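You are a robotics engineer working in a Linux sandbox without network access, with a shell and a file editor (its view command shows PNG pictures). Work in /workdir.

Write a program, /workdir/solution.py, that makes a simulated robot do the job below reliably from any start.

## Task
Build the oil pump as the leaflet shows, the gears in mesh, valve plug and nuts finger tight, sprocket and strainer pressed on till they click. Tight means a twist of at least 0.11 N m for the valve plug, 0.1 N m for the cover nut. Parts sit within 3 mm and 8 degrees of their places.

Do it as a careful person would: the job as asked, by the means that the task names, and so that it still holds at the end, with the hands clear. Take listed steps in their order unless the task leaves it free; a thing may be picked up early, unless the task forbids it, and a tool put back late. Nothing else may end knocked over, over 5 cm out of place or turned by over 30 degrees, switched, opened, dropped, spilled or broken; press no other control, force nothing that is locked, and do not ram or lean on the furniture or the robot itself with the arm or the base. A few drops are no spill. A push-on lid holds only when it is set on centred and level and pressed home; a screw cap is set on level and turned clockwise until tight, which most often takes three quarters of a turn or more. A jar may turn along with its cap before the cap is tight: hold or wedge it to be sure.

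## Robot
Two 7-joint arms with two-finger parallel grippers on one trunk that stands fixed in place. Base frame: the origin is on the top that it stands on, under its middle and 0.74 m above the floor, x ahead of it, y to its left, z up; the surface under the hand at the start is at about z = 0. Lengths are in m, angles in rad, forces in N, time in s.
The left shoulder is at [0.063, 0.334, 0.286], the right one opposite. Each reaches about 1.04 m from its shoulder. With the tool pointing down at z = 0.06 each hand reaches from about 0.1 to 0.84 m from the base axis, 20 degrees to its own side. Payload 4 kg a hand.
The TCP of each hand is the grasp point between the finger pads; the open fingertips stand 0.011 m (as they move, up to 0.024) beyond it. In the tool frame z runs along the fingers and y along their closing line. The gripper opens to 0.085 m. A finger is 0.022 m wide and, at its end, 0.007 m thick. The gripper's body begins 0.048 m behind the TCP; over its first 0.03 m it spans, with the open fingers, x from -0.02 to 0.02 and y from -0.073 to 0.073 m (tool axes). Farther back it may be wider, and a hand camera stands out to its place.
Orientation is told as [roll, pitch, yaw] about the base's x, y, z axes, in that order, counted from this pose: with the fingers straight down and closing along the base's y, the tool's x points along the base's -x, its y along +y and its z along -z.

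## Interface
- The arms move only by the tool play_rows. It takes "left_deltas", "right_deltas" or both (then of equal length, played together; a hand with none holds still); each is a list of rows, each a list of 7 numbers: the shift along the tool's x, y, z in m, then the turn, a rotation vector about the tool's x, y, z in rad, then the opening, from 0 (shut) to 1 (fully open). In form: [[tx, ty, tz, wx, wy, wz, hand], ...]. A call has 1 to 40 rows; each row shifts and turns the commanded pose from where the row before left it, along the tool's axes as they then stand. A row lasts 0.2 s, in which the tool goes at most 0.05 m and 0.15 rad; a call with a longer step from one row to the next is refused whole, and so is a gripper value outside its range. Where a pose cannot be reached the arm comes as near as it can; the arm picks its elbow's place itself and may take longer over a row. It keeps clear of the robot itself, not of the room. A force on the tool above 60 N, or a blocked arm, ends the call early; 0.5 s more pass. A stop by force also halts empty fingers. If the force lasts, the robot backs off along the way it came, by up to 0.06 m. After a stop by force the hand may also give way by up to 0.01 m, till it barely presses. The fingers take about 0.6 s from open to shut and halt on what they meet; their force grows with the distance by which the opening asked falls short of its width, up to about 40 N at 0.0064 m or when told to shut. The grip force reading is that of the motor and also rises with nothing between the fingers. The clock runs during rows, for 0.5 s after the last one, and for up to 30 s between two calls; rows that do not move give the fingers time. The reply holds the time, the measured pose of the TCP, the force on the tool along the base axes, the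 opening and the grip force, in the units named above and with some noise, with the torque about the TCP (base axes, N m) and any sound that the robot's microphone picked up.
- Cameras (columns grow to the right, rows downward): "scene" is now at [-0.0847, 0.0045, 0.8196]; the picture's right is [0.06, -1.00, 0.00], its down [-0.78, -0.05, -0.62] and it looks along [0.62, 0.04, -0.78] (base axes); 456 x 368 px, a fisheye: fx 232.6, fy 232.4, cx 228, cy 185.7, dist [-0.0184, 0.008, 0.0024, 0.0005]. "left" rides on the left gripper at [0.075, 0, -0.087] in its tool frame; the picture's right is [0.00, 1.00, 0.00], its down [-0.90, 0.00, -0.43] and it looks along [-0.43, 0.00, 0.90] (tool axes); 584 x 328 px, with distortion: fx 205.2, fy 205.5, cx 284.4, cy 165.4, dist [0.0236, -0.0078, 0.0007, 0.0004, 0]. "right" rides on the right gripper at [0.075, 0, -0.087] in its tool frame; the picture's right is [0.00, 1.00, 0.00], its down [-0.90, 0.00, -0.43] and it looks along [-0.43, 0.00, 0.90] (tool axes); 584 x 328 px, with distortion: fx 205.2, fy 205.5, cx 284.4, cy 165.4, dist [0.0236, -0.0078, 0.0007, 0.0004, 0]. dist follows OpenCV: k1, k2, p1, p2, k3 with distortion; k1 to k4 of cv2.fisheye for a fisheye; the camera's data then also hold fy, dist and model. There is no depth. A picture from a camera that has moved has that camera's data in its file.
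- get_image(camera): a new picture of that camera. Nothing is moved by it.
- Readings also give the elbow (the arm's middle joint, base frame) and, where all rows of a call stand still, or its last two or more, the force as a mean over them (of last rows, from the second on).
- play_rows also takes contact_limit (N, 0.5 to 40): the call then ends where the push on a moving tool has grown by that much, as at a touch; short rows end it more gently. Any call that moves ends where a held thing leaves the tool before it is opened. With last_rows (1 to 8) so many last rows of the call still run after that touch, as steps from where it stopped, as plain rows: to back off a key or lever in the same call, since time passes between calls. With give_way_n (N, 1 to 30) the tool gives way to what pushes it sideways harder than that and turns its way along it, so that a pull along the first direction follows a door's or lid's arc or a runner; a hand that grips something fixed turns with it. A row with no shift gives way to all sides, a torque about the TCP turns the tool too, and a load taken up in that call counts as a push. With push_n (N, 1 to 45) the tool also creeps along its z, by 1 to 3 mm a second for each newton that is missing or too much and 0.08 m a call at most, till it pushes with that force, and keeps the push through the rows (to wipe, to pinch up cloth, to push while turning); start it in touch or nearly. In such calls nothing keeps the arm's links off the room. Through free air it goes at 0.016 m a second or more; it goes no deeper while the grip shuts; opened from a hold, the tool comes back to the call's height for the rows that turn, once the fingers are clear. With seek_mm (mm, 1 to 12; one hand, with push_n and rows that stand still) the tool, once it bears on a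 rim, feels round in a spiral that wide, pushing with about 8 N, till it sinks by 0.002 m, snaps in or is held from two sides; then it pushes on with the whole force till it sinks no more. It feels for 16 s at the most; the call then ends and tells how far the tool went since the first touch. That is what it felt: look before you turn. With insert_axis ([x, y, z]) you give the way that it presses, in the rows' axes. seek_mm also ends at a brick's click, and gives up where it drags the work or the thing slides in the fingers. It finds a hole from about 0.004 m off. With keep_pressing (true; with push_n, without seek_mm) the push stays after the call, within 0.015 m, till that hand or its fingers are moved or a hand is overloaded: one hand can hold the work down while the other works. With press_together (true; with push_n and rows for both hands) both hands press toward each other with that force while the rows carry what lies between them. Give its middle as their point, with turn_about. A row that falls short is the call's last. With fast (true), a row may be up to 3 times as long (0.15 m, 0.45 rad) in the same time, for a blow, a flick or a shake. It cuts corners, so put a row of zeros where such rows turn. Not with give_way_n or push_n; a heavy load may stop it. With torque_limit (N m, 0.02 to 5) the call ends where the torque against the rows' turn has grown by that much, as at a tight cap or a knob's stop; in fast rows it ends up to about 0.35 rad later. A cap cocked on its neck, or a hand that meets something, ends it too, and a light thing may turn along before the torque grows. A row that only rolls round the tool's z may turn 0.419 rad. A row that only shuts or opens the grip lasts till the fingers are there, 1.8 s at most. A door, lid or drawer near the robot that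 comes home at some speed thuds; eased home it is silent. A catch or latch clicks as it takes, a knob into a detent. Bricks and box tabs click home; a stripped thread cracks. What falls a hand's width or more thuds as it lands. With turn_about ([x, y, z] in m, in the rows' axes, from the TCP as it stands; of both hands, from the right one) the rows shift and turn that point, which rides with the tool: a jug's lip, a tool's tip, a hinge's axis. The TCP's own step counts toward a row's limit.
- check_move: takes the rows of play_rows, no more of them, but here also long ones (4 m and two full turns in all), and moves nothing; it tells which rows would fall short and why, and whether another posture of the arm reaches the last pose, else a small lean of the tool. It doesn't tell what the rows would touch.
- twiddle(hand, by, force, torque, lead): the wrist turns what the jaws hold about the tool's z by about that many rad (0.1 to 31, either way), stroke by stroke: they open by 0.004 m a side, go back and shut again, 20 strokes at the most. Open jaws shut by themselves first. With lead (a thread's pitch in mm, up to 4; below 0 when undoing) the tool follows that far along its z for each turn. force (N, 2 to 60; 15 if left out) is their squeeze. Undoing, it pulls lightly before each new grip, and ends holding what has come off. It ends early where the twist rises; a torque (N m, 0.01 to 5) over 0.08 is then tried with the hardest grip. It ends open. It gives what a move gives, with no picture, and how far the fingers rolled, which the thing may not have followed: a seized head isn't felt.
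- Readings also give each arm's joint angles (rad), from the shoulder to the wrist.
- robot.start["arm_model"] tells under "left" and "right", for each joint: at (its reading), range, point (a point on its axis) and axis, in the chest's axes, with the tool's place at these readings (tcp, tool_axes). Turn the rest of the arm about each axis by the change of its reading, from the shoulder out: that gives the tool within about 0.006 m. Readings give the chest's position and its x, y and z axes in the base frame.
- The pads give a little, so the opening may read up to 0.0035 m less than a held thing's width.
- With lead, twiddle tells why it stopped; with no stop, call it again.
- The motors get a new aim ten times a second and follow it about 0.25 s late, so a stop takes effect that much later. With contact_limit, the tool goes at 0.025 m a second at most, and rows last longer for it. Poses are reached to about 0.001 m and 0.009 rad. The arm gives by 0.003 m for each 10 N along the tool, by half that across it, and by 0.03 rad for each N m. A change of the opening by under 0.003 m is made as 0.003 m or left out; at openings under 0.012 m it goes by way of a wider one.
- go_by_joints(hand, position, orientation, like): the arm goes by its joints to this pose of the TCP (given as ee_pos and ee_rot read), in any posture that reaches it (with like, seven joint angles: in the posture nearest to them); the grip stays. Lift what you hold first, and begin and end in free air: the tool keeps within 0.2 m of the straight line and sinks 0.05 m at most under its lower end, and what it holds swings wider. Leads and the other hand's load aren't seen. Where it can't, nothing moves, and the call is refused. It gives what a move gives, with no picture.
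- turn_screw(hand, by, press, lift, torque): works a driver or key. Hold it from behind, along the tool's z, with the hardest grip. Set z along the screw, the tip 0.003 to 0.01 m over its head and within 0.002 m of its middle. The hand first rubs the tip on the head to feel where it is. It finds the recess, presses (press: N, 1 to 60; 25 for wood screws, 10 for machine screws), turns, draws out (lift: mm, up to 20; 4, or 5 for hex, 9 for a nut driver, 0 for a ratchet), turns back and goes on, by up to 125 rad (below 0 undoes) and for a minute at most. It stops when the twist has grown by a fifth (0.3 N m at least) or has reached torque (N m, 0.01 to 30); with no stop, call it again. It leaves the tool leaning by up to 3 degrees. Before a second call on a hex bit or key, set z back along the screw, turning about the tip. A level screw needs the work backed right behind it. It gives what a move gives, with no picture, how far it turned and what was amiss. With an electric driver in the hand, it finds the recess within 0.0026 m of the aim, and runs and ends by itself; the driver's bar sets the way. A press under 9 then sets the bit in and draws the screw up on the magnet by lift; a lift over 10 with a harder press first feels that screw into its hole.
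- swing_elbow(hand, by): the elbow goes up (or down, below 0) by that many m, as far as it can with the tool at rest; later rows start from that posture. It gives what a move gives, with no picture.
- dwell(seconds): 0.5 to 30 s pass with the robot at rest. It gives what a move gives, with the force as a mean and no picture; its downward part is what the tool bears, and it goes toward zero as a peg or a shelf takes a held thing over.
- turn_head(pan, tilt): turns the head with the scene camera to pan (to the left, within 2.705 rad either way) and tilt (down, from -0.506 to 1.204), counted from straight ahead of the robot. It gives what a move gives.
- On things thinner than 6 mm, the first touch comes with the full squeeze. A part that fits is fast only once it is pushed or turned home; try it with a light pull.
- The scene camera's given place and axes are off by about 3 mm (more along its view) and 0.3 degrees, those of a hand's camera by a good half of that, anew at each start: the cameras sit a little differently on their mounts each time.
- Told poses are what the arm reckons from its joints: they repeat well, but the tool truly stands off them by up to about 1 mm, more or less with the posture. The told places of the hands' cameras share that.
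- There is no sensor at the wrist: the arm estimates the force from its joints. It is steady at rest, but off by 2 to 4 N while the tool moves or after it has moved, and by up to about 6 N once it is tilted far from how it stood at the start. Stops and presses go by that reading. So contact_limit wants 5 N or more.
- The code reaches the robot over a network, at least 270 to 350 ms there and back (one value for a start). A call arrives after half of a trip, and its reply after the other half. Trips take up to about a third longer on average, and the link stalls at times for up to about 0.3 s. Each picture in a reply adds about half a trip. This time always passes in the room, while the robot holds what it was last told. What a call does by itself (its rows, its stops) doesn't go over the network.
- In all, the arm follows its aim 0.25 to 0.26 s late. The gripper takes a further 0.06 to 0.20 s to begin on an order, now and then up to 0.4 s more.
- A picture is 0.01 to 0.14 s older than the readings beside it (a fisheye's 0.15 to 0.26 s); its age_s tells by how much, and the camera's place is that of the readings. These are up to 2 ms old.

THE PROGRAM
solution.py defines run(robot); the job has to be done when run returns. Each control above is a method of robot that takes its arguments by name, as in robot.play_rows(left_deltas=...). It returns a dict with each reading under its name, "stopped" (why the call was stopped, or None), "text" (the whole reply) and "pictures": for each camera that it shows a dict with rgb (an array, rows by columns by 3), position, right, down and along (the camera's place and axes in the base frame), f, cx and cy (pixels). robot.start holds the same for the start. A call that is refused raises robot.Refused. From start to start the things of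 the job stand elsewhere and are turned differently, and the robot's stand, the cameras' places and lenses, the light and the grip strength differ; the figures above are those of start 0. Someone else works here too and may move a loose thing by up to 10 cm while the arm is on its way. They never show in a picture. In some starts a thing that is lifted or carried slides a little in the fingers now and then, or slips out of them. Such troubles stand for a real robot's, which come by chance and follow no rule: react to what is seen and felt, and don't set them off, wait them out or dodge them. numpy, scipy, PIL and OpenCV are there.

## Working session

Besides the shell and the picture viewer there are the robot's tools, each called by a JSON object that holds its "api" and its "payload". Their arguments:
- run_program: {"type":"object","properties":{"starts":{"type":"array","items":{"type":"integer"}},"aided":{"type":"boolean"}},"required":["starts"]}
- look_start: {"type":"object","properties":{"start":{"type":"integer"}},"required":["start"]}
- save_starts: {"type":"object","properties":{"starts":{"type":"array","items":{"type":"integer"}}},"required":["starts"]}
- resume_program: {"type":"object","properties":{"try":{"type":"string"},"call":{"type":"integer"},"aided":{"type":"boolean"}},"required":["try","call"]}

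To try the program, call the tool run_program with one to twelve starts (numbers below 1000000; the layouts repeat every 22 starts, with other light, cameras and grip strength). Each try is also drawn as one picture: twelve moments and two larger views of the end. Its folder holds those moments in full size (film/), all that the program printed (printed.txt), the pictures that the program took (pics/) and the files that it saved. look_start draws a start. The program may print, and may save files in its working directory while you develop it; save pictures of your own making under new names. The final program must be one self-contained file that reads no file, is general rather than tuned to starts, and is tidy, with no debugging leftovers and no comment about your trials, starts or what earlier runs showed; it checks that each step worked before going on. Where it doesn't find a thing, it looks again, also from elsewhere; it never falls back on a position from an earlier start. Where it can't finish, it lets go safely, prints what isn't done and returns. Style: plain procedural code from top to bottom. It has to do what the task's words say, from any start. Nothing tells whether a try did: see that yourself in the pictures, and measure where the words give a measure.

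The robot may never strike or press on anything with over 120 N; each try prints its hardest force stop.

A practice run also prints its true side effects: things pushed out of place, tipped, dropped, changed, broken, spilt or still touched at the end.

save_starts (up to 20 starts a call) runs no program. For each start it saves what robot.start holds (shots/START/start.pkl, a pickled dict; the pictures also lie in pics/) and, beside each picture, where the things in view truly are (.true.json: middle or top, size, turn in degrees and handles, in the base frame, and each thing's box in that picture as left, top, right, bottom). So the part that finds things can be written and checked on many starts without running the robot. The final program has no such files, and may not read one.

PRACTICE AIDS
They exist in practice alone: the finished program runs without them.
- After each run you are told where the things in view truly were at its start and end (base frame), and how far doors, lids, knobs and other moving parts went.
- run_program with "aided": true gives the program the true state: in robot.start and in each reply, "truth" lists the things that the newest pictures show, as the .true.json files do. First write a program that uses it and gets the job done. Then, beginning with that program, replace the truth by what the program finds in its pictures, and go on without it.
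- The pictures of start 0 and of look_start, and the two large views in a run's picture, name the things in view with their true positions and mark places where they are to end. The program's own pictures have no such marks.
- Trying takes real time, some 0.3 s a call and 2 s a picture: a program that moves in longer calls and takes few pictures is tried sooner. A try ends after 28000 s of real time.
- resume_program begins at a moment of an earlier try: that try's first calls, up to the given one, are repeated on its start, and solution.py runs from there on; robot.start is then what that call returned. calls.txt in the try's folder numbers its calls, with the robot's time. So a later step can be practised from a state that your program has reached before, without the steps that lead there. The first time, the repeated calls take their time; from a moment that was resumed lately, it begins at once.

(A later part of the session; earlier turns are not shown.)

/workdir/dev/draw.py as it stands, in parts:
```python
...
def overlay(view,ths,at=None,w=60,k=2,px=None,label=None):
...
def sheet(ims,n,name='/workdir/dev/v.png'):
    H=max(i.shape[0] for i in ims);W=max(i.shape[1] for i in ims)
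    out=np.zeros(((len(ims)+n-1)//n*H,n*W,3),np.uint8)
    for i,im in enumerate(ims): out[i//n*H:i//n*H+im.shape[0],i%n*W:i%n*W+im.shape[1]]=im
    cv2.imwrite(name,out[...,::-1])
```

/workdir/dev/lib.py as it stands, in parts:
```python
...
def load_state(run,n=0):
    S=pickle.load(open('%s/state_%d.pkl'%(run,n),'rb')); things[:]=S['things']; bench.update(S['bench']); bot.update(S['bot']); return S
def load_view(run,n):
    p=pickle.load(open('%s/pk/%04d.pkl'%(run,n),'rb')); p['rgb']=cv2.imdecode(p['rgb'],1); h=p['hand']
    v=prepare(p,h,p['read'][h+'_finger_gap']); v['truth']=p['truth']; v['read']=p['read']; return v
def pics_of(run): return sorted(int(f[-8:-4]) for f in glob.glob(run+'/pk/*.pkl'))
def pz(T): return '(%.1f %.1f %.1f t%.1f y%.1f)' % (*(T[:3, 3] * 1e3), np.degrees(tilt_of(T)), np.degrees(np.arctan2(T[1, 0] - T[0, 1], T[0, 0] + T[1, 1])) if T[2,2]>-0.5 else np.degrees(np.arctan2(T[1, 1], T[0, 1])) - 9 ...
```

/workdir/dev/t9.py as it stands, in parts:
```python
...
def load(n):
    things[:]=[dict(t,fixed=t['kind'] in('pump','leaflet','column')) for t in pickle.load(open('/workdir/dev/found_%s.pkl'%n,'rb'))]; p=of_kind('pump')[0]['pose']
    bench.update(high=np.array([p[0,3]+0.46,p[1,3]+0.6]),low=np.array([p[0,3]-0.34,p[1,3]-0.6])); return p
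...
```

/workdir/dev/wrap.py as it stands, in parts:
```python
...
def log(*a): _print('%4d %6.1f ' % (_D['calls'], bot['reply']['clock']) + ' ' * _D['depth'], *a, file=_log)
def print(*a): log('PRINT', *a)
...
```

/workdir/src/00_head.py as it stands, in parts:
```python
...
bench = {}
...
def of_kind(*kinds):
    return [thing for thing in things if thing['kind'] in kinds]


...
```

```bash
cd /workdir && sed -n 1,140p runs/024_start17/log.txt | cut -c1-260
```

```text
   0    0.0  > survey
   1    7.8     . go_by_ r   (502.1 -330.2 771.5 t127.9 y-180.1) gap 85.2 F [-0.5 -1.8 -0.7]  
   2   15.9     . go_by_ l   (475.3 178.6 771.4 t127.6 y-199.9) gap 85.2 F [-1.   0.2 -2. ]  
   3   17.3     . turn_h r  {'pan': -0.327, 'tilt': 1.0} (502.3 -330.4 771.5 t127.9 y-180.2) gap 85.2 F [-0.4 -1.8 -0.5]  
   4   18.6     . dwell r  {'seconds': 0.5} (502.3 -330.3 771.5 t127.9 y-180.2) gap 85.2 F [-0.4 -1.8 -0.5]  
   5   18.6     . picture scene
   5   18.6   > sweep 0.3000
   6   24.5      . go_by_ l   (300.3 300.2 184.6 t179.9 y89.9) gap 85.2 F [ 0.4 -0.4  0.7]  
   7   24.5      . picture left
   8   26.9      . play_r l 4r [96.  0.  0.]  (299.7 203.5 184.8 t179.8 y89.9) gap 85.2 F [ 0.3  1.6 -1.8]  
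   9   26.9      . picture left
  10   29.3      . play_r l 4r [96. -0. -0.]  (300.1 107.7 185.3 t179.8 y89.9) gap 85.2 F [-1.7  0.2 -1.5]  
  11   29.3      . picture left
  12   31.5      . play_r l 4r [96.  0.  0.]  (299.7 12.0 184.7 t179.8 y-270.0) gap 85.2 F [-1.7  2.1 -2.4]  
  13   31.5      . picture left
  14   33.8      . play_r l 4r [96.  0.  0.]  (299.9 -84.5 185.0 t179.8 y89.9) gap 85.2 F [-0.4  1.1  0.5]  
  15   33.8      . picture left
  16   36.8      . play_r l 4r [96. -0. -0.]  (300.0 -180.3 186.2 t179.9 y-270.0) gap 85.2 F [ 0.2  1.7 -0.7]  
  17   36.8      . picture left
  18   40.8      . go_by_ l   (476.6 177.7 770.6 t127.7 y-200.3) gap 85.2 F [-1.5  0.7 -1.8]  
  19   48.8      . go_by_ r   (300.2 -599.8 185.1 t179.9 y-90.1) gap 85.2 F [-0.8 -1.   0.9]  
  20   48.8      . picture right
  21   51.0      . play_r r 4r [96.  0. -0.]  (299.6 -503.5 184.9 t179.8 y-90.0) gap 85.2 F [ 0.9 -0.4 -0.6]  
  22   51.0      . picture right
  23   53.4      . play_r r 4r [96.  0.  0.]  (299.2 -407.6 185.1 t179.8 y-90.0) gap 85.2 F [-0.5 -1.4 -0.4]  
  24   53.4      . picture right
  25   56.5      . go_by_ r   (299.9 -311.2 185.2 t179.8 y-90.0) gap 85.2 F [-0.2 -0.7  0.9]  
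  26   56.5      . picture right
  27   58.7      . play_r r 4r [96.  0.  0.]  (299.5 -215.1 185.2 t179.6 y-90.0) gap 85.2 F [-0.6 -0.3 -0.4]  
  28   58.7      . picture right
  29   60.9      . play_r r 4r [96.  0.  0.]  (300.2 -119.4 184.4 t179.6 y-90.0) gap 85.2 F [-0.8 -1.6  1. ]  
  30   60.9      . picture right
  30   60.9   < sweep = <12> [1.2s]
  31   70.8     . go_by_ r   (287.0 -163.0 145.0 t179.9 y-223.9) gap 85.2 F [ 0.1 -0.8  0.6]  
  32   70.8     . picture right
  33   76.4     . go_by_ r   (286.8 -162.7 144.7 t179.9 y-143.9) gap 85.2 F [-0.6 -0.2  0.5]  
  34   76.4     . picture right
  35   82.0     . go_by_ r   (286.5 -162.5 144.9 t179.9 y-63.5) gap 85.2 F [-0.9  0.3  0.8]  
  36   82.0     . picture right
  37   87.8     . go_by_ r   (502.8 -329.7 771.1 t127.7 y-179.7) gap 85.2 F [-0.1 -1.4  0.1]  
  38   93.5     . go_by_ l   (286.3 -163.6 144.5 t179.8 y34.6) gap 85.2 F [-1.9 -1.  -0.1]  
  39   93.5     . picture left
  40   99.2     . go_by_ l   (286.9 -162.7 144.9 t179.8 y-245.6) gap 85.2 F [-1.8 -0.2 -1. ]  
  41   99.2     . picture left
  42  104.8     . go_by_ l   (287.2 -163.4 144.6 t180.0 y-165.0) gap 85.2 F [-0.2  0.6 -0.6]  
  43  104.8     . picture left
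  43  104.8  < survey = None [38.3s]
  43  104.8      found column(0.0 0.0 0.0 t0.0 y0.0) s0.00
  43  104.8      found column(60.0 332.0 0.0 t0.0 y0.0) s0.00
  43  104.8      found column(60.0 -332.0 0.0 t0.0 y0.0) s0.00
  43  104.8      found pump(286.2 -162.2 0.0 t0.0 y-90.2) s0.40
  43  104.8      found leaflet(609.4 -131.3 134.0 t60.0 y-2.3) s0.37
  43  104.8      found gear block(256.2 103.3 0.0 t0.0 y90.0) s0.74
  43  104.8      found valve block(268.2 -424.2 0.0 t0.0 y90.1) s0.63
  43  104.8      found rest(377.4 -377.1 0.0 t0.0 y89.8) s0.50
  43  104.8      found rest(375.6 58.6 0.0 t0.0 y65.9) s0.27
  43  104.8      found spindle(530.0 -375.6 16.2 t84.3 y0.6) s0.51
  43  104.8      found idler gear(205.1 -133.9 0.0 t0.0 y18.6) s0.65
  43  104.8      found drive gear(142.9 -20.9 0.0 t0.0 y1.1) s0.51
  43  104.8      found piston(82.8 -221.7 -1.0 t0.0 y-27.6) s0.66
  43  104.8      found spring(164.0 -408.8 -0.5 t0.0 y-18.8) s0.48
  43  104.8      found plug(81.3 -423.1 -0.5 t0.0 y29.0) s0.56
  43  104.8      found gasket(376.3 58.3 15.8 t0.2 y68.5) s0.68
  43  104.8      found cover(447.4 -95.5 -1.9 t0.4 y-46.7) s0.53
  43  104.8      found nut(405.7 -269.8 0.0 t0.0 y22.8) s0.65
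  43  104.8      found nut(403.5 -445.7 -0.0 t0.0 y26.6) s0.53
  43  104.8      found nut(297.1 -354.1 12.6 t0.0 y69.1) s0.52
  43  104.8      found nut(491.0 -451.0 0.0 t0.0 y3.3) s0.48
  43  104.8      found sprocket(312.6 -577.6 0.0 t0.0 y14.3) s0.53
  43  104.8      found strainer(134.4 208.0 7.4 t71.0 y-15.6) s0.59
  43  104.8      mount {'left': array([ 0.0013,  0.0004,  0.002 , -0.0019, -0.0009, -0.0009]), 'right': array([ 0.0008,  0.0023, -0.0049, -0.0015,  0.0019, -0.0005])} {'low': array([-0.055, -0.74 ]), 'high': array([0.7324, 0.44  ])}
  43  104.8  > fit_part spindle (15.5000, 0, 16.5000) 0.0120 0.0070 0.0015
  43  104.8   > fetch spindle <24>
  43  104.8    < plan_direct spindle(530.0 -375.6 16.2 t84.3 y0.6) s0.51 <24> = None [0.3s]
  43  104.8    > inspect [ 0.5283 -0.3533  0.0185] None
  44  140.3        . go_by_ l   (475.9 178.6 770.9 t127.8 y-199.9) gap 85.2 F [-1.9 -0.9 -1.5]  
  45  144.9        . go_by_ r   (443.1 -353.4 113.2 t179.9 y-180.2) gap 85.2 F [-0.4  0.6 -0.3]  
  46  144.9        . picture right
  47  147.5        . play_r r 5r [75. 75.  0.]  (517.9 -428.8 112.8 t179.7 y-180.1) gap 85.2 F [-0.9  0.3  0. ]  
  48  147.5        . picture right
  49  150.3        . play_r r 6r [  -6. -138.   -0.]  (482.0 -293.2 113.6 t179.8 y-149.8) gap 85.2 F [-1.8  0.1  0.6]  
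  50  150.3        . picture right
  50  150.3     < look [ 0.5283 -0.3533  0.0185] None 0.0950 = <3> [0.3s]
  50  150.3    < inspect = <3> [0.8s]
  50  150.3        near spindle(567.0 -392.2 5.9 t89.5 y121.8) s0.29  true-est [-382.5  497.    16.9] tilt 0/89
  50  150.3        missing []
  50  150.3    < load_on spindle(567.0 -392.2 5.9 t89.5 y121.8) s0.29 = None [0.0s]
  50  150.3    < plan_direct spindle(567.0 -392.2 5.9 t89.5 y121.8) s0.29 <24> = None [0.1s]
  50  150.3    > move_aside spindle(567.0 -392.2 5.9 t89.5 y121.8) s0.29 <3>
  50  150.3     < load_on spindle(567.0 -392.2 5.9 t89.5 y121.8) s0.29 = None [0.0s]
  50  150.3     < plan_shift spindle(567.0 -392.2 5.9 t89.5 y121.8) s0.29 = plan[left c3.65 w11.8 gap25.8 (-15.4 -13.9 50.3 t137.0 y41.9)] [0.2s]
  50  150.3     > grasp spindle(567.0 -392.2 5.9 t89.5 y121.8) s0.29 plan[left c3.65 w11.8 gap25.8 (-15.4 -13.9 50.3 t137.0 y41.9)] <3>
  51  153.4        . play_r l 2r [0. 0. 0.]  (475.9 178.3 770.7 t127.8 y-199.9) gap 25.6 F [-1.9 -0.9 -1.5]  
  52  157.6        . go_by_ r   (502.2 -330.0 771.1 t128.0 y-180.0) gap 85.2 F [-0.7 -2.4  0.8]  
  53  162.9        . go_by_ l   (487.1 -369.2 126.6 t133.6 y-196.2) gap 25.6 F [-1.9  0.9 -0.2]  
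  54  166.5        . play_r l 3r [-49.9   0.   47.3] {'contact_limit': 10} (487.6 -369.1 57.5 t133.6 y-196.2) gap 25.6 F [-1.5 -0.5  1.4]  
  55  166.5        . picture left
  55  166.5  PRINT Trying again: the spindle is no longer where it was seen.
  56  168.4    . play_r l 2r [  0.  -0. -30.]  (466.9 -362.4 79.0 t133.6 y-196.2) gap 25.6 F [-1.8  0.2 -0.7]  
  56  168.4  > fit_part spindle (15.5000, 0, 16.5000) 0.0120 0.0070 0.0015
  56  168.4   > fetch spindle <24>
  56  168.4    < plan_direct spindle(567.0 -392.2 5.9 t89.5 y121.8) s0.29 <24> = None [0.1s]
  56  168.4    > inspect [ 0.5455 -0.386   0.0061] None
  57  169.8        . play_r l 2r [ 34.9  -0.  -33.1]  (466.7 -362.9 126.8 t133.7 y-196.3) gap 25.6 F [-1.8 -0.4 -1. ]  
  58  175.2        . go_by_ l   (475.4 178.7 771.0 t127.5 y-200.0) gap 25.6 F [-0.7  0.6 -2.1]  
  59  179.7        . go_by_ r   (460.2 -386.2 112.4 t179.7 y-180.3) gap 85.2 F [-0.5 -0.5  1.1]  
  60  180.7        . play_r r 1r [ 0.   0.  11.8]  (460.1 -385.9 101.4 t179.7 y-180.3) gap 85.2 F [-1.3  0.4  0.8]  
  61  180.7        . picture right
  62  183.1        . play_r r 5r [75. 75.  0.]  (535.5 -461.0 100.3 t179.7 y-180.3) gap 85.2 F [-0.3 -1.  -0.5]  
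  63  183.1        . picture right
  64  185.9        . play_r r 6r [  -6. -138.   -0.]  (499.2 -325.5 101.2 t179.9 y-150.0) gap 85.2 F [-1.5 -0.9 -0.4]  
  65  185.9        . picture right
  65  185.9     < look [ 0.5455 -0.386   0.0061] None 0.0950 = <3> [0.3s]
  65  185.9    < inspect = <3> [0.7s]
  65  185.9        near spindle(527.6 -379.8 -3.6 t39.8 y1.6) s0.30 
  65  185.9        missing []
  65  185.9    < load_on spindle(527.6 -379.8 -3.6 t39.8 y1.6) s0.30 = None [0.0s]
  65  185.9    < plan_direct spindle(527.6 -379.8 -3.6 t39.8 y1.6) s0.30 <24> = plan[right c2.31 w11.8 gap25.8 (-8.4 -7.5 55.4 t145.6 y41.7)] [0.3s]
  65  185.9    > grasp spindle(527.6 -379.8 -3.6 t39.8 y1.6) s0.30 plan[right c2.31 w11.8 gap25.8 (-8.4 -7.5 55.4 t145.6 y41.7)] <3>
  66  189.2       . play_r r 2r [-0.  0.  0.]  (499.2 -325.8 101.0 t179.8 y-150.1) gap 26.0 F [-1.5 -0.7 -0.6]  
  67  191.1       . play_r r 4r [ -0.    0.  -83.3]  (499.5 -325.7 184.8 t179.8 y-150.1) gap 26.0 F [-1.1  0.5  0. ]  
  68  199.5       . go_by_ r   (565.8 -407.1 191.5 t152.9 y36.0) gap 26.0 F [-2.   0.  -0.2]  
  69  204.6       . play_r r 5r [  6.5 -48.6  95.5] {'contact_limit': 10} (566.1 -407.0 84.3 t152.8 y36.0) gap 26.4 F [-1.5  1.1  1.6]  
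  70  204.6       . picture right
  71  206.4       . play_r r 1r [ 0.4  0.1 15.3]  (563.0 -401.6 72.1 t152.9 y36.0) gap 26.0 F [-1.3 -1.6  6.3]  
  72  208.1       . play_r r 2r [-0.  0. 30.] {'contact_limit': 7} (560.4 -396.8 62.0 t152.9 y35.9) gap 26.0 F [-0.2  0.8 -0.7] STOP  2 : the force  
  72  208.1  PRINT Trying again: the fingers met something beside the spindle.
  73  209.3    . play_r r 2r [ -0.   0. -30.]  (566.4 -409.6 89.4 t153.1 y35.9) gap 26.0 F [-0.3  0.6 -0.2]  
  73  209.3  > fit_part spindle (15.5000, 0, 16.5000) 0.0120 0.0070 0.0015
  73  209.3   > fetch spindle <24>
  73  209.3    < plan_direct spindle(527.9 -379.8 -4.2 t39.3 y1.6) s0.30 <24> = plan[right c2.82 w11.8 gap25.8 (-14.0 -2.9 52.9 t134.2 y11.7)] [0.5s]
  73  209.3    > inspect [ 0.5421 -0.3802  0.0132] right
  74  211.8        . play_r r 5r [ -6.8  46.2 -91.5]  (566.8 -409.6 192.4 t153.2 y35.9) gap 26.0 F [-1.   0.   0.5]  
  75  217.5        . go_by_ r   (468.1 -337.5 184.1 t179.7 y-210.2) gap 26.0 F [-0.3 -0.6  0.9]  
  76  219.1        . play_r r 4r [ 0.  -0.  76.2]  (468.0 -337.8 107.1 t179.8 y-210.2) gap 26.0 F [-0.3 -0.3  0.4]  
  77  221.0        . play_r r 2r [ 0. -0.  0.]  (467.9 -337.8 107.5 t179.9 y-210.2) gap 85.2 F [-0.4 -0.2  0.2]  
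  78  221.0        . picture right
  79  223.4        . play_r r 5r [75. 75. -0.]  (496.0 -440.8 107.8 t179.9 y-210.2) gap 85.2 F [-2.1  0.   0.1]  
  80  223.4        . picture right
  81  225.1        . play_r r 1r [ 0.   0.  -4.7]  (495.4 -440.6 112.8 t179.9 y-210.2) gap 85.2 F [-0.9 -0.7  0.2]  
```

```bash
cd /workdir && sed -n 141,260p runs/024_start17/log.txt | cut -c1-230 | grep -v "picture\|load_on"
```

```text
  82  228.4        . go_by_ r   (458.7 -374.9 116.6 t151.3 y59.8) gap 85.2 F [-1.3 -0.3 -1. ]  
  83  229.4        . play_r r 1r [ 6.7  0.  12.2]  (458.3 -374.8 102.3 t151.3 y60.0) gap 85.2 F [-0.7 -0.8 -0.8]  
  84  229.4     < look [ 0.5421 -0.3802  0.0132] right 0.0950 = <3> [0.4s]
  84  229.4    < inspect = <3> [1.0s]
  84  229.4        near spindle(536.9 -379.7 2.3 t29.0 y29.6) s0.35  true-est [-384.7  491.     1.1] tilt 0/29
  84  229.4        missing []
  84  229.4    < plan_direct spindle(536.9 -379.7 2.3 t29.0 y29.6) s0.35 <24> = plan[right c2.29 w11.8 gap25.8 (-12.5 -6.9 52.9 t134.2 y29.1)] [0.7s]
  84  229.4    > grasp spindle(536.9 -379.7 2.3 t29.0 y29.6) s0.35 plan[right c2.29 w11.8 gap25.8 (-12.5 -6.9 52.9 t134.2 y29.1)] <3>
  85  233.3       . play_r r 2r [-0.  0. -0.]  (458.8 -374.6 102.7 t151.3 y60.0) gap 25.6 F [-0.7 -0.6 -0.3]  
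  86  234.6       . play_r r 2r [-12.4   0.  -22.6]  (458.9 -374.8 128.5 t151.3 y60.0) gap 26.0 F [ 0.2 -1.4 -0.9]  
  87  237.5       . go_by_ r   (556.3 -421.0 134.4 t141.6 y55.3) gap 25.6 F [-2.   0.9 -1.5]  
  88  240.2       . play_r r 2r [ 21.7 -19.8  37. ] {'contact_limit': 10} (556.3 -420.7 86.7 t141.6 y55.3) gap 25.6 F [-0.5  1.  -0.6]  
  90  242.0       . play_r r 1r [-0.3 -1.  15.3]  (556.7 -411.1 74.6 t141.4 y55.2) gap 25.6 F [-0.6 -0.4 -0.6]  
  91  244.1       . play_r r 2r [-0.  0. 30.] {'contact_limit': 7} (556.0 -392.3 51.4 t141.4 y55.2) gap 25.6 F [ 0.2  1.1 -1.3]  
  92  245.5       . play_r r 2r [-0.  0.  0.]  (556.0 -392.4 52.1 t140.7 y56.3) gap 10.3 F [-1.3  1.2  1.8]  
  93  245.5     < note_grip spindle(536.9 -379.8 2.0 t29.7 y29.6) s0.35 {} = 0.2683 [0.1s]
  93  245.5         in_hand (28.4 -0.0 47.2 t133.7 y21.0) -> (28.2 0.1 47.1 t133.7 y21.0) shown (27.2 1.1 46.6 t133.7 y21.0)  true-est [-384.2  490.4    0.9] tilt 0/30
  94  247.8       . play_r r 4r [-18.   17.2 -31.3]  (556.2 -392.9 90.4 t141.4 y56.1) gap 8.9 F [-2.5  0.1 -2.7]  
  94  247.8    < grasp = None [0.5s]
  94  247.8   < fetch = right [2.8s]
  94  247.8   > insert right <24> 0.0120 0.0070 0.0015
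  94  247.8    > aim right <24> 0.0120 0.0015
  95  249.5       . play_r r 4r [-38.6  36.7 -67. ]  (555.8 -393.0 176.4 t141.1 y56.0) gap 7.2 F [-1.7  0.9 -0.8]  
  96  254.2       . go_by_ r   (300.6 -180.8 177.2 t133.2 y-196.2) gap 8.9 F [ 1.9  2.  -0.6]  
  97  257.8       . play_r r 4r [60.7  0.  58. ] {'contact_limit': 10} (299.5 -181.8 120.0 t132.2 y-195.9) gap 6.7 F [-0.9  0.   0.3] STOP  4 : the force  
  97  257.8  PRINT Trying again: the hand met something on its way down.
  97  257.8  > set_down right
  98  259.1     . play_r r 2r [-23.8   0.  -21.6]  (300.3 -181.1 152.2 t133.7 y-195.9) gap 6.5 F [0.8 2.6 0.2]  
  99  259.1    SUSPECT 1 spindle (-2.1 0.0 -2.0 t0.5 y0.0)
 100  260.9      . play_r r 2r [-22.2   0.  -20.2]  (299.3 -181.2 181.5 t133.6 y-196.0) gap 6.0 F [ 0.   2.7 -2.3]  
 101  260.9   < has_slid spindle(536.9 -379.8 2.0 t29.7 y29.6) s0.35 {} = False [0.2s]
 101  260.9       in_hand (28.2 0.1 47.1 t133.7 y21.0) -> (28.2 0.1 47.1 t133.7 y21.0) shown (27.2 1.1 46.6 t133.7 y21.0) 
 102  264.8     . go_by_ r   (413.8 167.5 153.6 t133.5 y-228.9) gap 0.0 F [ 0.3  2.2 -1. ] STOP stopped : the held thing left the tool stopped (right hand): the held thing left the tool; the commanded pose is now the measured one
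 102  264.8  PRINT Trying again: the spindle slipped out of the fingers.
 102  264.8  > fit_part spindle (15.5000, 0, 16.5000) 0.0120 0.0070 0.0015
 102  264.8   > fetch spindle <24>
 102  264.8    > hunt spindle
 102  264.8     > inspect [0.4138 0.1675 0.    ]
 103  268.3         . go_by_ r   (340.4 124.8 170.5 t179.8 y-150.1) gap 0.0 F [-0.7 -0.6  0.1]  
 104  270.4         . play_r r 2r [-0. -0.  0.]  (340.3 124.9 169.6 t179.9 y-150.1) gap 85.2 F [-0.5 -0.4  0.1]  
 106  274.4         . play_r r 12r [ 91.2  60.9 -10.4]  (439.4 66.0 153.5 t151.6 y-210.1) gap 85.2 F [-1.8 -0.2  1.3]  
 108  278.6         . go_by_ r   (338.3 94.5 154.4 t151.1 y-269.9) gap 85.2 F [-0.7  1.  -0.4]  
 109  278.6      < look [0.4138 0.1675 0.    ] None 0.1700 = <3> [0.4s]
 109  278.6     < inspect = <3> [3.8s]
 109  278.6         missing ['gear block']
 109  278.6    < hunt = None [3.8s]
 109  278.6    < plan_direct spindle(228.2 317.0 3.2 t38.0 y-109.0) s0.30 <24> = plan[left c1.11 w11.8 gap25.8 (0.0 0.0 60.9 t180.0 y-144.1)] [0.3s]
 109  278.6    > inspect [0.2321 0.3038 0.0208] left
 110  288.8        . go_by_ r   (502.5 -331.0 770.9 t127.6 y-179.9) gap 85.2 F [-1.  -2.  -0.4]  
 111  294.9        . go_by_ l   (310.2 294.0 128.1 t179.2 y-89.7) gap 26.0 F [3.7 1.4 4.6]  
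 112  296.0        . play_r l 1r [ 0.   0.  10.6]  (309.0 294.2 117.8 t179.1 y-89.8) gap 26.0 F [3.5 1.2 3.5]  
 113  298.7        . play_r l 2r [0. 0. 0.]  (319.3 293.6 122.4 t178.6 y-89.7) gap 84.8 F [13.4 -0.1  5.4]  
 115  304.6        . go_by_ l   (270.5 228.7 117.6 t151.6 y-180.4) gap 85.9 F [ 3.9 -0.5  0.7]  
 116  305.7        . play_r l 1r [3.8 0.  7. ]  (271.9 228.5 110.0 t151.7 y-180.3) gap 85.6 F [ 4.5 -0.1  0.7]  
 118  309.3        . play_r l 11r [-64.3  31.7  35.1]  (242.5 184.3 100.9 t161.4 y-227.6) gap 85.2 F [ 3.9 -4.3  4.4] STOP  11 : the arm was blocked (hand on something outside) 
 119  309.3     < look [0.2321 0.3038 0.0208] left 0.0950 = <3> [0.4s]
 119  309.3    < inspect = <3> [1.7s]
 119  309.3        near spindle(206.0 321.4 -0.5 t0.0 y22.5) s0.30 
 119  309.3        missing ['gear block', 'strainer']
 119  309.3    < plan_direct spindle(206.0 321.4 -0.5 t0.0 y22.5) s0.30 <24> = plan[right c1.56 w11.8 gap25.8 (0.0 0.0 60.9 t180.0 y-170.3)] [0.7s]
 119  309.3    > grasp spindle(206.0 321.4 -0.5 t0.0 y22.5) s0.30 plan[right c1.56 w11.8 gap25.8 (0.0 0.0 60.9 t180.0 y-170.3)] <3>
 120  313.6       . play_r r 2r [-0.  0. -0.]  (502.2 -330.1 771.4 t127.8 y-180.0) gap 25.6 F [-1. -2.  0.]  
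 121  314.7       . play_r l 1r [ -4.9   0.3 -14.8]  (240.1 187.1 114.6 t161.5 y-228.2) gap 85.2 F [ 1.8 -1.  -0.4]  
 122  319.7       . go_by_ l   (475.7 178.1 771.0 t127.6 y-200.1) gap 85.2 F [-0.7  0.3 -3.1]  
 123  325.0       . go_by_ r   (248.5 322.3 169.9 t175.3 y-149.9) gap 24.8 F [30.1 -8.8 49.7]  
 123  325.0  PRINT Trying again: the right arm was stopped on its way.
 123  325.0  > fit_part spindle (15.5000, 0, 16.5000) 0.0120 0.0070 0.0015
 123  325.0   > fetch spindle <24>
 123  325.0    < plan_direct spindle(206.0 321.4 -0.5 t0.0 y22.5) s0.30 <24> = plan[right c1.43 w11.8 gap25.8 (0.0 0.0 60.9 t180.0 y-170.3)] [0.7s]
 123  325.0    > inspect [0.206  0.3214 0.0219] right
 124  326.9        . play_r r 4r [-49.7  55.7  49.5]  (250.8 319.2 165.7 t174.8 y-150.5) gap 26.4 F [2.2 0.2 1.7] STOP  2 : the force on the tool passed its limit at 65 N (the readings are from after the stop) 
 125  328.7        . play_r r 2r [0. 0. 0.]  (259.4 315.4 165.3 t175.1 y-151.1) gap 84.8 F [11.1 -7.2  1.6]  
 127  333.1        . play_r r 12r [-48.1  76.1  55.7]  (237.5 250.6 136.9 t151.7 y-211.3) gap 82.8 F [8.6 2.8 6.3] STOP  12 : the arm was blocked (hand on something outside) 
 129  338.4        . go_by_ r   (266.6 275.3 149.3 t168.8 y-107.1) gap 85.6 F [ 7.1 -3.   2.2] STOP stopped : the force on the tool passed its limit at 63 N (the readings are from after the stop) 
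 130  341.5        . go_by_ r   (263.2 251.0 131.8 t178.1 y-60.6) gap 85.2 F [19.9  5.8 19. ]  
 131  345.3        . go_by_ r   (247.6 248.7 129.9 t178.1 y-5.2) gap 85.6 F [35.5  6.7 15.4]  
 132  348.1        . go_by_ r   (267.1 264.2 125.3 t178.6 y27.7) gap 84.8 F [17.   4.8 11.1]  
 132  348.1     < look [0.206  0.3214 0.0219] right 0.0950 = <2> [0.3s]
 132  348.1    < inspect = <2> [1.1s]
 132  348.1        missing ['gear block', 'strainer']
 132  348.1  PRINT Trying again: the spindle isn't where it was.
 132  348.1  > fit_part spindle (15.5000, 0, 16.5000) 0.0120 0.0070 0.0015
 132  348.1   > fetch spindle <24>
 132  348.1    < plan_direct spindle(111.2 223.7 3.2 t51.0 y62.2) s0.33 <24> = plan[left c2.17 w11.8 gap25.8 (3.5 -10.7 55.4 t145.6 y-251.8)] [1.9s]
 132  348.1    > inspect [0.1039 0.2079 0.0173] left
 133  358.8        . go_by_ r   (502.2 -330.0 771.4 t127.6 y-179.9) gap 85.2 F [ 0.1 -2.  -1.4]  
 134  364.0        . go_by_ l   (191.6 131.7 132.0 t154.9 y-266.1) gap 85.2 F [ 1.7 -6.4  4.8] STOP stopped : the force on the tool passed its limit at 64 N (the readings are from after the stop) 
 135  365.9        . play_r l 5r [-59.6 -16.8  59. ]  (207.3 165.2 123.2 t155.7 y-242.2) gap 84.4 F [ 3.4 -5.5  7.7] STOP  5 : the force on the tool passed its limit at 68 N (the readings are from after the stop) 
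 137  368.5        . play_r l 6r [-129.1   72.2    0.3]  (156.8 168.5 156.7 t163.3 y-241.4) gap 82.3 F [ 3.7 -4.   9.8] STOP  6 : the arm was blocked (upper arm on something outside) the left upper arm leant on something, up to 16
 139  371.1        . go_by_ l   (172.3 162.4 149.2 t161.4 y-206.9) gap 85.9 F [-0.8  0.   2.9] STOP stopped : the force on the tool passed its limit at 69 N (the readings are from after the stop) the left upper arm leant on someth
 140  373.2        . play_r l 5r [-22.8 -82.2  55.7]  (189.2 181.7 142.5 t158.5 y-205.6) gap 84.0 F [ 1.7 -3.9  2.4] STOP  4 : the force on the tool passed its limit at 70 N (the readings are from after the stop) 
 141  373.2     < look [0.1039 0.2079 0.0173] left 0.0950 = <3> [0.5s]
 141  373.2    < inspect = <3> [1.5s]
 141  373.2        missing ['gear block', 'spindle', 'strainer']
 141  373.2  PRINT Trying again: the spindle isn't where it was.
 141  373.2  > fit_part spindle (15.5000, 0, 16.5000) 0.0120 0.0070 0.0015
 141  373.2   > fetch spindle <24>
 141  373.2    > hunt spindle
 141  373.2     > inspect [0.1039 0.2079 0.    ]
 142  377.1         . play_r l 4r [-93.   17.6  -9.9]  (143.0 176.1 183.1 t158.5 y-212.2) gap 85.9 F [-0.3  0.1  3.3] STOP  4 : the arm was blocked (upper arm on something outside) the left upper arm leant on something, up to 17 N
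 144  379.9         . go_by_ l   (197.2 232.8 173.8 t155.1 y-190.8) gap 82.8 F [ 3.3 -5.2 12.9] STOP stopped : the force on the tool passed its limit at 73 N (the readings are from after the stop) the left upper arm leant on somet
```

```bash
cd /workdir && cat dev/draw.py; cat dev/mont.py; cat runs/024_start17/printed.txt | cut -c1-300 | head -30; ls shots | head -30
```

```text
NAMES={'idler spindle':'spindle','relief piston':'piston','relief spring':'spring','valve plug':'plug','red gasket':'gasket','pump cover':'cover','cover nut':'nut','drive sprocket':'sprocket','pickup strainer':'strainer','cover rest':'rest','gasket rest':'rest'}
def truths(P):
    out={}
    for p in P:
        for t in p['truth'] or []: out[t['name'],tuple(t['centre'])]=dict(t,kind=NAMES.get(t['name'],t['name']))
    return [t for t in out.values() if t['kind'] in SHAPES]
def overlay(view,ths,at=None,w=60,k=2,px=None,label=None):
    im=(255*(view["rgb"]/255.)**0.65).astype(np.uint8)
    if at is None: x0=y0=0
    else:
        c=project(view,np.array(at))[0].clip(-999,999); x0,y0=int(c[0])-w,int(c[1])-w
        im=cv2.warpAffine(im,np.float32([[1,0,-x0],[0,1,-y0]]),(2*w,2*w))
    if px: k=px/im.shape[1]
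    im=cv2.resize(im,None,fx=k,fy=k,interpolation=cv2.INTER_CUBIC)
    for t in ths:
        m=model_of(t['kind']); e=visible_edges(m,spot(inverse(t['pose']),view['eye']),1000 if t['kind']=='pump' else 200)
        uv=(project(view,carry(t['pose'],e[:,:3]))[0]-[x0,y0]+0.5)*k-0.5
        for u,v in uv:
            if abs(u)<5000 and abs(v)<5000: cv2.circle(im,(int(u*16),int(v*16)),10,(0,255,255) if t['kind']=='pump' else (255,0,255),-1,cv2.LINE_AA,4)
    if label: cv2.putText(im,label,(4,14),0,0.45,(255,255,0),1,cv2.LINE_AA)
    return im
def sheet(ims,n,name='/workdir/dev/v.png'):
    H=max(i.shape[0] for i in ims);W=max(i.shape[1] for i in ims)
    out=np.zeros(((len(ims)+n-1)//n*H,n*W,3),np.uint8)
    for i,im in enumerate(ims): out[i//n*H:i//n*H+im.shape[0],i%n*W:i%n*W+im.shape[1]]=im
    cv2.imwrite(name,out[...,::-1])
import sys,cv2,numpy as np
n=int(sys.argv[1]); ims=[cv2.imread(f) for f in sys.argv[2:]]
rows=[ims[i:i+n] for i in range(0,len(ims),n)]
W=max(sum(i.shape[1] for i in r) for r in rows); out=np.zeros((sum(max(i.shape[0] for i in r) for r in rows),W,3),np.uint8); y=0
for r in rows:
    x=0
    for i in r: out[y:y+i.shape[0],x:x+i.shape[1]]=i; x+=i.shape[1]
    y+=max(i.shape[0] for i in r)
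cv2.imwrite('/workdir/dev/v.png',out)
clock 594 cpu 80 calls 247 placed 0 setbacks 14 Stopped: it went wrong too often. Not done: spindle, idler gear, drive gear, piston, spring, plug, gasket, cover, nut, nut, nut, nut, sprocket, strainer.
0
1
10
11
12
13
14
15
16
17
18
19
2
20
21
22
23
3
4
5
6
7
8
9
```

```bash
cd /workdir && cat > dev/t20.py <<'E'
exec(open('/workdir/dev/lib.py').read())
import os
for run in sorted(glob.glob('/workdir/runs/0[12]*')):
    if not os.path.exists(run+'/state_0.pkl') or not os.path.exists(run+'/pk/0007.pkl'): continue
    S=load_state(run); L=of_kind('leaflet')[0]; P=of_kind('pump')[0]
    tr=None
    for n in pics_of(run)[:20]:
        p=pickle.load(open('%s/pk/%04d.pkl'%(run,n),'rb'))
        for t in p['truth'] or []:
            if 'leaflet' in t['name']: tr=t
    print(run[-12:],pz(L['pose']),'%.2f'%L['score'],tr and (tr['centre'],tr.get('turn'),tr.get('size')),'pump',pz(P['pose']),bench['high'])
print(tr)
E
python3 dev/t20.py
```

```text
s/017_start0 (595.9 -170.7 134.0 t60.0 y-0.6) 0.46 ([0.616, -0.167, 0.133], None, [0.42, 0.193, 0.265]) pump (287.7 -163.4 -0.5 t0.0 y-90.1) [0.745 0.435]
s/017_start5 (611.2 -79.9 134.0 t60.0 y0.3) 0.55 ([0.63, -0.081, 0.133], None, [0.42, 0.193, 0.265]) pump (286.6 -162.2 -0.5 t0.0 y-90.1) [0.75 0.44]
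s/018_start0 (595.9 -170.8 134.0 t60.0 y-0.7) 0.46 ([0.616, -0.167, 0.133], None, [0.42, 0.193, 0.265]) pump (287.6 -163.3 -0.5 t0.0 y-90.1) [0.745 0.435]
s/018_start5 (601.9 -80.2 134.0 t60.0 y-0.2) 0.42 ([0.63, -0.081, 0.133], None, [0.42, 0.193, 0.265]) pump (286.4 -162.0 -0.5 t0.0 y-90.1) [0.75 0.44]
s/018_start7 (535.4 -47.4 134.0 t60.0 y-3.3) 0.45 ([0.557, -0.05, 0.133], None, [0.42, 0.193, 0.265]) pump (237.4 -112.1 -0.5 t0.0 y-90.0) [0.69 0.49]
s/019_start1 (552.1 150.6 134.0 t60.0 y-2.8) 0.48 ([0.573, 0.153, 0.133], None, [0.42, 0.193, 0.265]) pump (237.3 187.9 -0.5 t0.0 y-90.0) [0.695 0.775]
s/019_start3 (586.6 -81.5 134.0 t60.0 y4.2) 0.58 ([0.61, -0.081, 0.133], None, [0.42, 0.193, 0.265]) pump (286.1 -161.7 -0.5 t0.0 y-90.1) [0.74 0.44]
s/019_start4 (608.6 -137.5 134.0 t60.0 y-0.1) 0.57 ([0.63, -0.141, 0.133], None, [0.42, 0.193, 0.265]) pump (287.0 -162.1 -0.5 t0.0 y-90.0) [0.745 0.44 ]
s/019_start5 (610.9 -80.6 134.0 t60.0 y0.4) 0.47 ([0.63, -0.081, 0.133], None, [0.42, 0.193, 0.265]) pump (286.9 -161.7 -0.5 t0.0 y-90.0) [0.75 0.44]
s/021_start1 (552.5 154.7 134.0 t60.0 y-2.7) 0.53 ([0.573, 0.153, 0.133], None, [0.42, 0.193, 0.265]) pump (237.3 188.0 -0.5 t0.0 y-90.1) [0.695 0.775]
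/021_start15 (494.6 -76.9 134.0 t60.0 y2.1) 0.45 ([0.518, -0.076, 0.133], None, [0.42, 0.193, 0.265]) pump (187.0 -62.1 -0.5 t0.0 y-90.0) [0.645 0.54 ]
s/021_start6 (587.5 -137.9 134.0 t60.0 y-3.5) 0.56 ([0.606, -0.141, 0.133], None, [0.42, 0.193, 0.265]) pump (287.0 -162.4 -0.5 t0.0 y-90.0) [0.75 0.44]
/022_start14 (580.7 -113.1 134.0 t60.0 y-4.0) 0.47 ([0.603, -0.117, 0.133], None, [0.42, 0.193, 0.265]) pump (287.0 -162.0 -0.5 t0.0 y-90.0) [0.755 0.43 ]
/022_start15 (494.6 -77.0 134.0 t60.0 y2.1) 0.45 ([0.518, -0.076, 0.133], None, [0.42, 0.193, 0.265]) pump (187.0 -62.1 -0.5 t0.0 y-90.0) [0.645 0.54 ]
s/022_start6 (587.4 -139.3 134.0 t60.0 y-3.5) 0.54 ([0.606, -0.141, 0.133], None, [0.42, 0.193, 0.265]) pump (287.0 -162.5 -0.5 t0.0 y-90.0) [0.75 0.44]
s/022_start8 (589.6 -139.3 134.0 t60.0 y-1.5) 0.55 ([0.61, -0.138, 0.133], None, [0.42, 0.193, 0.265]) pump (286.8 -161.6 -0.5 t0.0 y-89.9) [0.75  0.435]
s/023_start0 (594.7 -170.1 134.0 t60.0 y-0.6) 0.48 ([0.616, -0.167, 0.133], None, [0.42, 0.193, 0.265]) pump (287.3 -162.5 0.0 t0.0 y-90.0) [0.745 0.435]
/023_start10 (604.8 -160.1 134.0 t60.0 y0.1) 0.47 ([0.631, -0.162, 0.133], None, [0.42, 0.193, 0.265]) pump (286.5 -161.7 0.0 t0.0 y-90.2) [0.735 0.425]
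/023_start11 (572.9 -233.5 134.0 t60.0 y-4.1) 0.50 ([0.596, -0.235, 0.133], None, [0.42, 0.193, 0.265]) pump (286.2 -161.9 0.0 t0.0 y-90.0) [0.75 0.44]
/023_start12 (536.7 -81.1 134.0 t60.0 y-0.9) 0.45 ([0.559, -0.083, 0.133], None, [0.42, 0.193, 0.265]) pump (237.2 -111.9 0.0 t0.0 y-90.1) [0.7  0.49]
s/023_start7 (533.3 -47.4 134.0 t60.0 y-3.0) 0.47 ([0.557, -0.05, 0.133], None, [0.42, 0.193, 0.265]) pump (236.5 -112.5 0.0 t0.0 y-90.0) [0.69 0.49]
s/023_start9 (587.0 -128.9 134.0 t60.0 y1.6) 0.46 ([0.611, -0.13, 0.133], None, [0.42, 0.193, 0.265]) pump (287.4 -162.1 0.0 t0.0 y-90.1) [0.745 0.435]
/024_start13 (596.8 -201.7 134.0 t60.0 y-3.6) 0.54 ([0.615, -0.213, 0.133], None, [0.42, 0.193, 0.265]) pump (286.8 -162.0 0.0 t0.0 y-89.9) [0.76 0.44]
/024_start16 (583.8 -129.2 134.0 t60.0 y2.8) 0.62 ([0.606, -0.127, 0.133], None, [0.42, 0.193, 0.265]) pump (286.5 -162.0 0.0 t0.0 y-90.0) [0.74 0.43]
/024_start17 (609.4 -131.3 134.0 t60.0 y-2.3) 0.37 ([0.628, -0.179, 0.133], None, [0.42, 0.193, 0.265]) pump (286.2 -162.2 0.0 t0.0 y-90.2) [0.7324 0.44  ]
/024_start18 (595.1 -208.6 134.0 t60.0 y-3.1) 0.46 ([0.617, -0.21, 0.133], None, [0.42, 0.193, 0.265]) pump (287.0 -161.9 0.0 t0.0 y-90.0) [0.745 0.44 ]
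s/024_start7 (533.3 -47.7 134.0 t60.0 y-3.0) 0.46 ([0.557, -0.05, 0.133], None, [0.42, 0.193, 0.265]) pump (236.6 -112.5 0.0 t0.0 y-90.1) [0.69 0.49]
s/024_start8 (590.0 -138.9 134.0 t60.0 y-1.5) 0.54 ([0.61, -0.138, 0.133], None, [0.42, 0.193, 0.265]) pump (287.0 -161.7 0.0 t0.0 y-89.9) [0.75  0.435]
{'name': 'leaflet', 'centre': [0.61, -0.138, 0.133], 'size': [0.42, 0.193, 0.265], 'yaw': -91.0, 'tilt': 0, 'foot_top_z': [0.0, 0.265]}
```

```bash
cd /workdir && cat > dev/t21.py <<'E'
exec(open('/workdir/dev/lib.py').read())
run=sys.argv[1]; load_state(run); L=of_kind('leaflet')[0]
V=[load_view(run,n) for n in map(int,sys.argv[2:])]
sheet([overlay(v,[L]+of_kind('spindle'),k=1.3) for v in V],2)
E
python3 dev/t21.py runs/024_start17 9 15 22 28 32 46
```

```text
(no output)
```

View /workdir/dev/v.png

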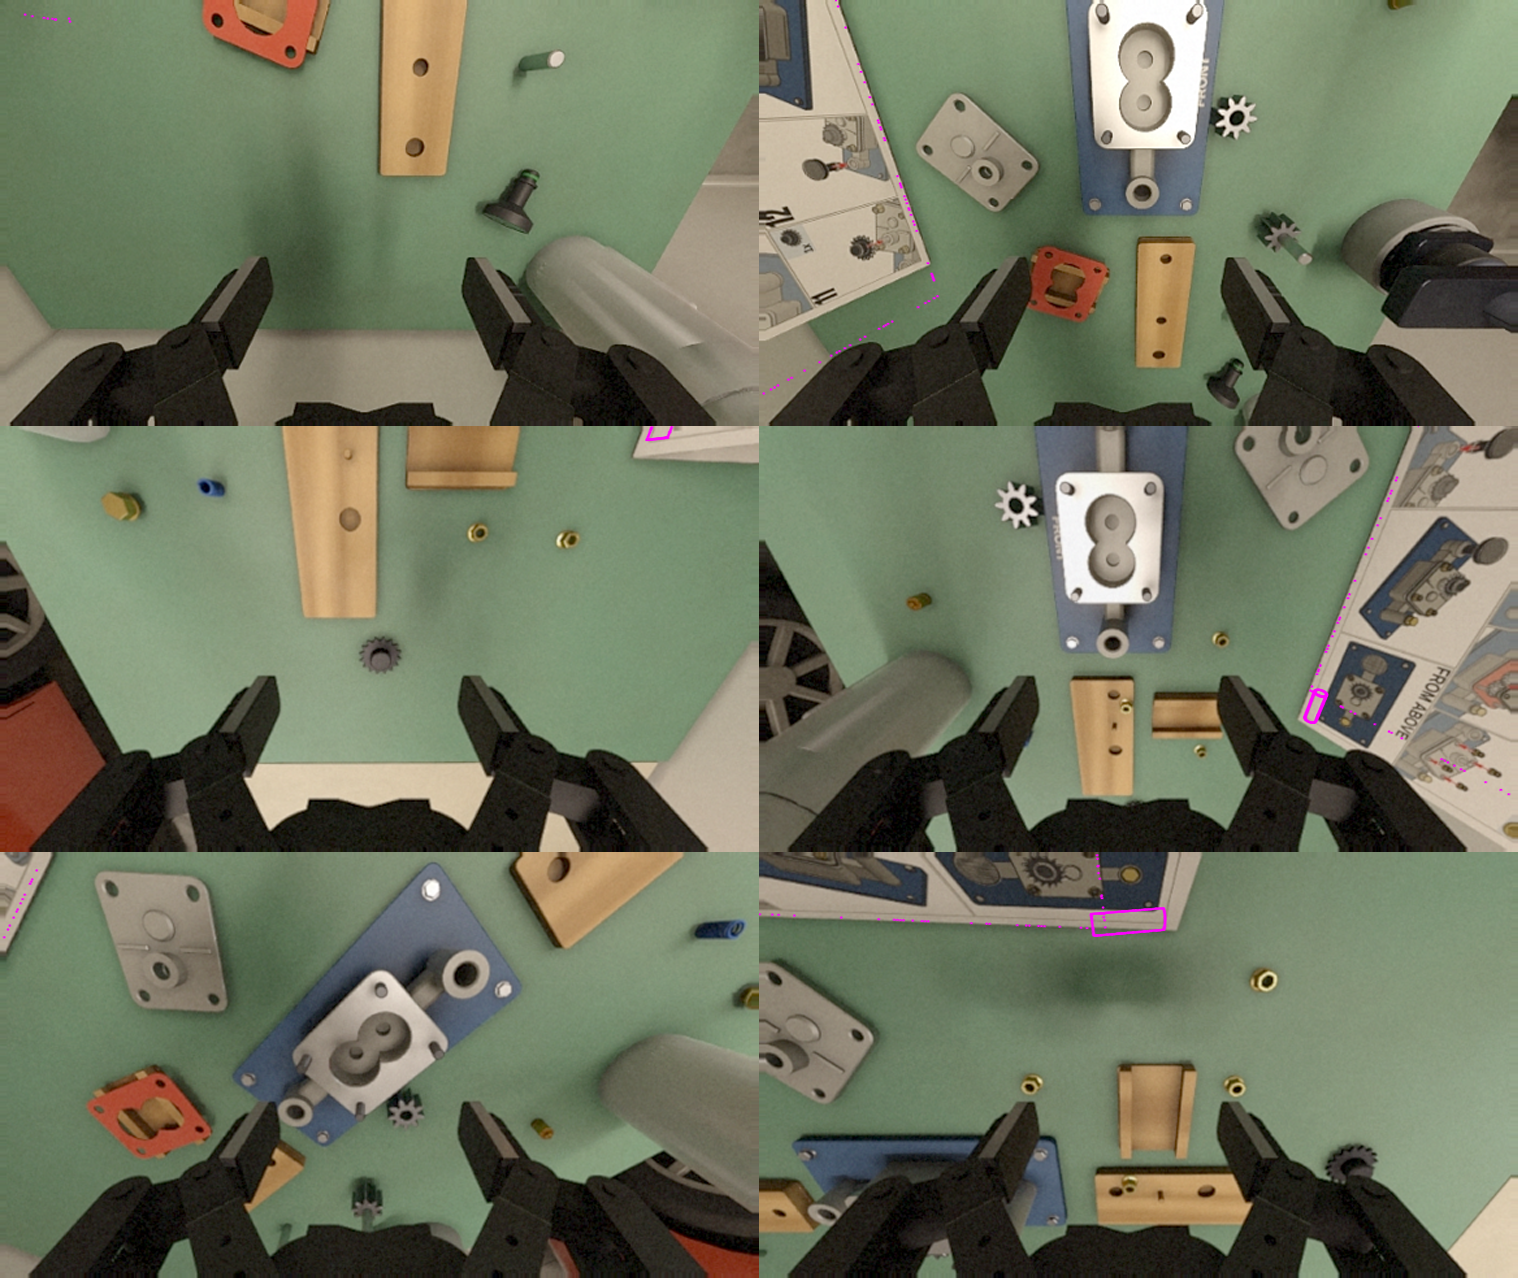

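```bash
cd /workdir && cat runs/02[1-4]*/log.txt | grep -oP "> grasp \K[a-z ]+\(.*?\) s[0-9.]+" | sed -E 's/\(.*t([0-9.]+) y.*\) s/ \1 /' | awk '{k=$1; s=$NF; t=$(NF-1); a[k]=a[k]" "s (t>15&&t<165?"t":"")} END{for(k in a){n=split(a[k],v," "); asort(v); o=""; for(i=1;i<=n&&i<=12;i++)o=o" "v[i]; print k,n,o, "med",v[int(n/2)+1]}}' 2>&1 || true
python3 - <<'E'
import re,glob,collections
A=collections.defaultdict(list);B=collections.defaultdict(list)
for f in glob.glob('/workdir/runs/02[1-4]*/log.txt'):
    t=open(f).read()
    for m in re.finditer(r'> grasp ([a-z ]+)\(.*? t([0-9.]+) y.*?\) s([0-9.]+)',t): A[m[1]].append((float(m[3]),int(float(m[2])),f[-22:-8].split('/')[-1]))
    for m in re.finditer(r'found ([a-z ]+)\(.*? t([0-9.]+) y.*?\) s([0-9.]+)',t): B[m[1]].append(float(m[3]))
for k,v in A.items(): v.sort(); print(k,len(v),v[:6],'med',v[len(v)//2][0],'| survey',sorted(B[k])[:5])
E
```

```text
sprocket 17  0.43 0.51 0.52 0.52 0.54 0.57 0.58 0.58 0.61 0.61 0.62 0.64 med 0.61
idler 23  0.45 0.54 0.60 0.60 0.61 0.63 0.64 0.64 0.64 0.65 0.65 0.66 med 0.66
spindle 26  0.30 0.48 0.50 0.53 0.54 0.54 0.55 0.55 0.57 0.57 0.58 0.62 med 0.62
strainer 31  0.43t 0.45t 0.45t 0.45t 0.47t 0.48t 0.50t 0.50t 0.50t 0.50t 0.51t 0.52t med 0.52t
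nut 126  0.32 0.46 0.49 0.51 0.51 0.52 0.52 0.53 0.53 0.53 0.54 0.55 med 0.64
gasket 17  0.70 0.71 0.73 0.74 0.75 0.76 0.76 0.76 0.76 0.77 0.77 0.77 med 0.76
piston 27  0.67 0.68 0.70 0.71 0.72 0.72 0.75 0.75 0.76 0.76 0.77 0.77 med 0.78
drive 20  0.56 0.58 0.59 0.60 0.60 0.62 0.62 0.63 0.63 0.63 0.64 0.64 med 0.64
spring 22  0.43 0.46 0.47 0.52 0.56 0.58 0.59 0.59 0.59 0.60 0.60 0.61 med 0.61
cover 20  0.52 0.57 0.58 0.60 0.62 0.62 0.62 0.63 0.63 0.63 0.63 0.64 med 0.63
plug 47  0.49 0.56 0.56 0.58 0.58 0.58 0.59 0.60 0.60 0.61 0.61 0.62 med 0.69
spindle 26 [(0.23, 89, '024_start17'), (0.29, 89, '024_start17'), (0.3, 0, '024_start17'), (0.3, 39, '024_start17'), (0.32, 89, '024_start17'), (0.35, 29, '024_start17')] med 0.57 | survey [0.44, 0.48, 0.49, 0.49, 0.5]
idler gear 23 [(0.45, 0, '021_start1'), (0.45, 23, '021_start2'), (0.46, 24, '022_start2'), (0.49, 22, '023_start0'), (0.52, 19, '021_start6'), (0.54, 0, '024_start18')] med 0.64 | survey [0.36, 0.37, 0.47, 0.49, 0.5]
drive gear 20 [(0.37, 42, '022_start8'), (0.37, 42, '024_start8'), (0.56, 0, '023_start0'), (0.58, 0, '024_start7'), (0.59, 0, '024_start18'), (0.6, 0, '022_start15')] med 0.63 | survey [0.38, 0.42, 0.44, 0.45, 0.49]
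piston 27 [(0.27, 82, '021_start1'), (0.39, 90, '021_start1'), (0.4, 90, '023_start9'), (0.42, 90, '023_start9'), (0.44, 90, '021_start1'), (0.67, 0, '024_start16')] med 0.76 | survey [0.48, 0.57, 0.57, 0.58, 0.59]
spring 22 [(0.43, 0, '022_start8'), (0.46, 0, '024_start8'), (0.47, 0, '024_start8'), (0.52, 0, '021_start2'), (0.56, 0, '022_start2'), (0.58, 0, '024_start7')] med 0.61 | survey [0.4, 0.48, 0.48, 0.5, 0.51]
plug 47 [(0.43, 98, '024_start16'), (0.44, 98, '021_start2'), (0.48, 98, '021_start2'), (0.48, 99, '024_start16'), (0.49, 0, '022_start15'), (0.5, 99, '021_start2')] med 0.61 | survey [0.5, 0.5, 0.54, 0.54, 0.56]
gasket 17 [(0.7, 0, '023_start12'), (0.71, 0, '022_start6'), (0.73, 0, '024_start8'), (0.74, 0, '023_start11'), (0.75, 0, '023_start10'), (0.76, 0, '021_start1')] med 0.76 | survey [0.62, 0.62, 0.63, 0.63, 0.65]
cover 20 [(0.52, 9, '022_start2'), (0.57, 0, '023_start12'), (0.58, 0, '024_start18'), (0.6, 0, '022_start8'), (0.62, 0, '023_start0'), (0.62, 0, '024_start8')] med 0.63 | survey [0.53, 0.55, 0.56, 0.56, 0.56]
nut 126 [(0.32, 0, '022_start2'), (0.41, 91, '023_start9'), (0.41, 100, '022_start15'), (0.46, 0, '024_start18'), (0.47, 101, '023_start9'), (0.48, 102, '022_start14')] med 0.63 | survey [0.32, 0.33, 0.33, 0.39, 0.39]
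sprocket 17 [(0.38, 22, '022_start2'), (0.43, 0, '023_start12'), (0.44, 16, '022_start15'), (0.45, 36, '023_start0'), (0.47, 36, '023_start9'), (0.5, 20, '023_start11')] med 0.52 | survey [0.26, 0.27, 0.27, 0.28, 0.43]
strainer 31 [(0.43, 71, '023_start12'), (0.45, 71, '021_start1'), (0.45, 71, '022_start14'), (0.45, 71, '024_start18'), (0.47, 71, '022_start8'), (0.48, 71, '022_start8')] med 0.52 | survey [0.43, 0.44, 0.46, 0.48, 0.49]
```

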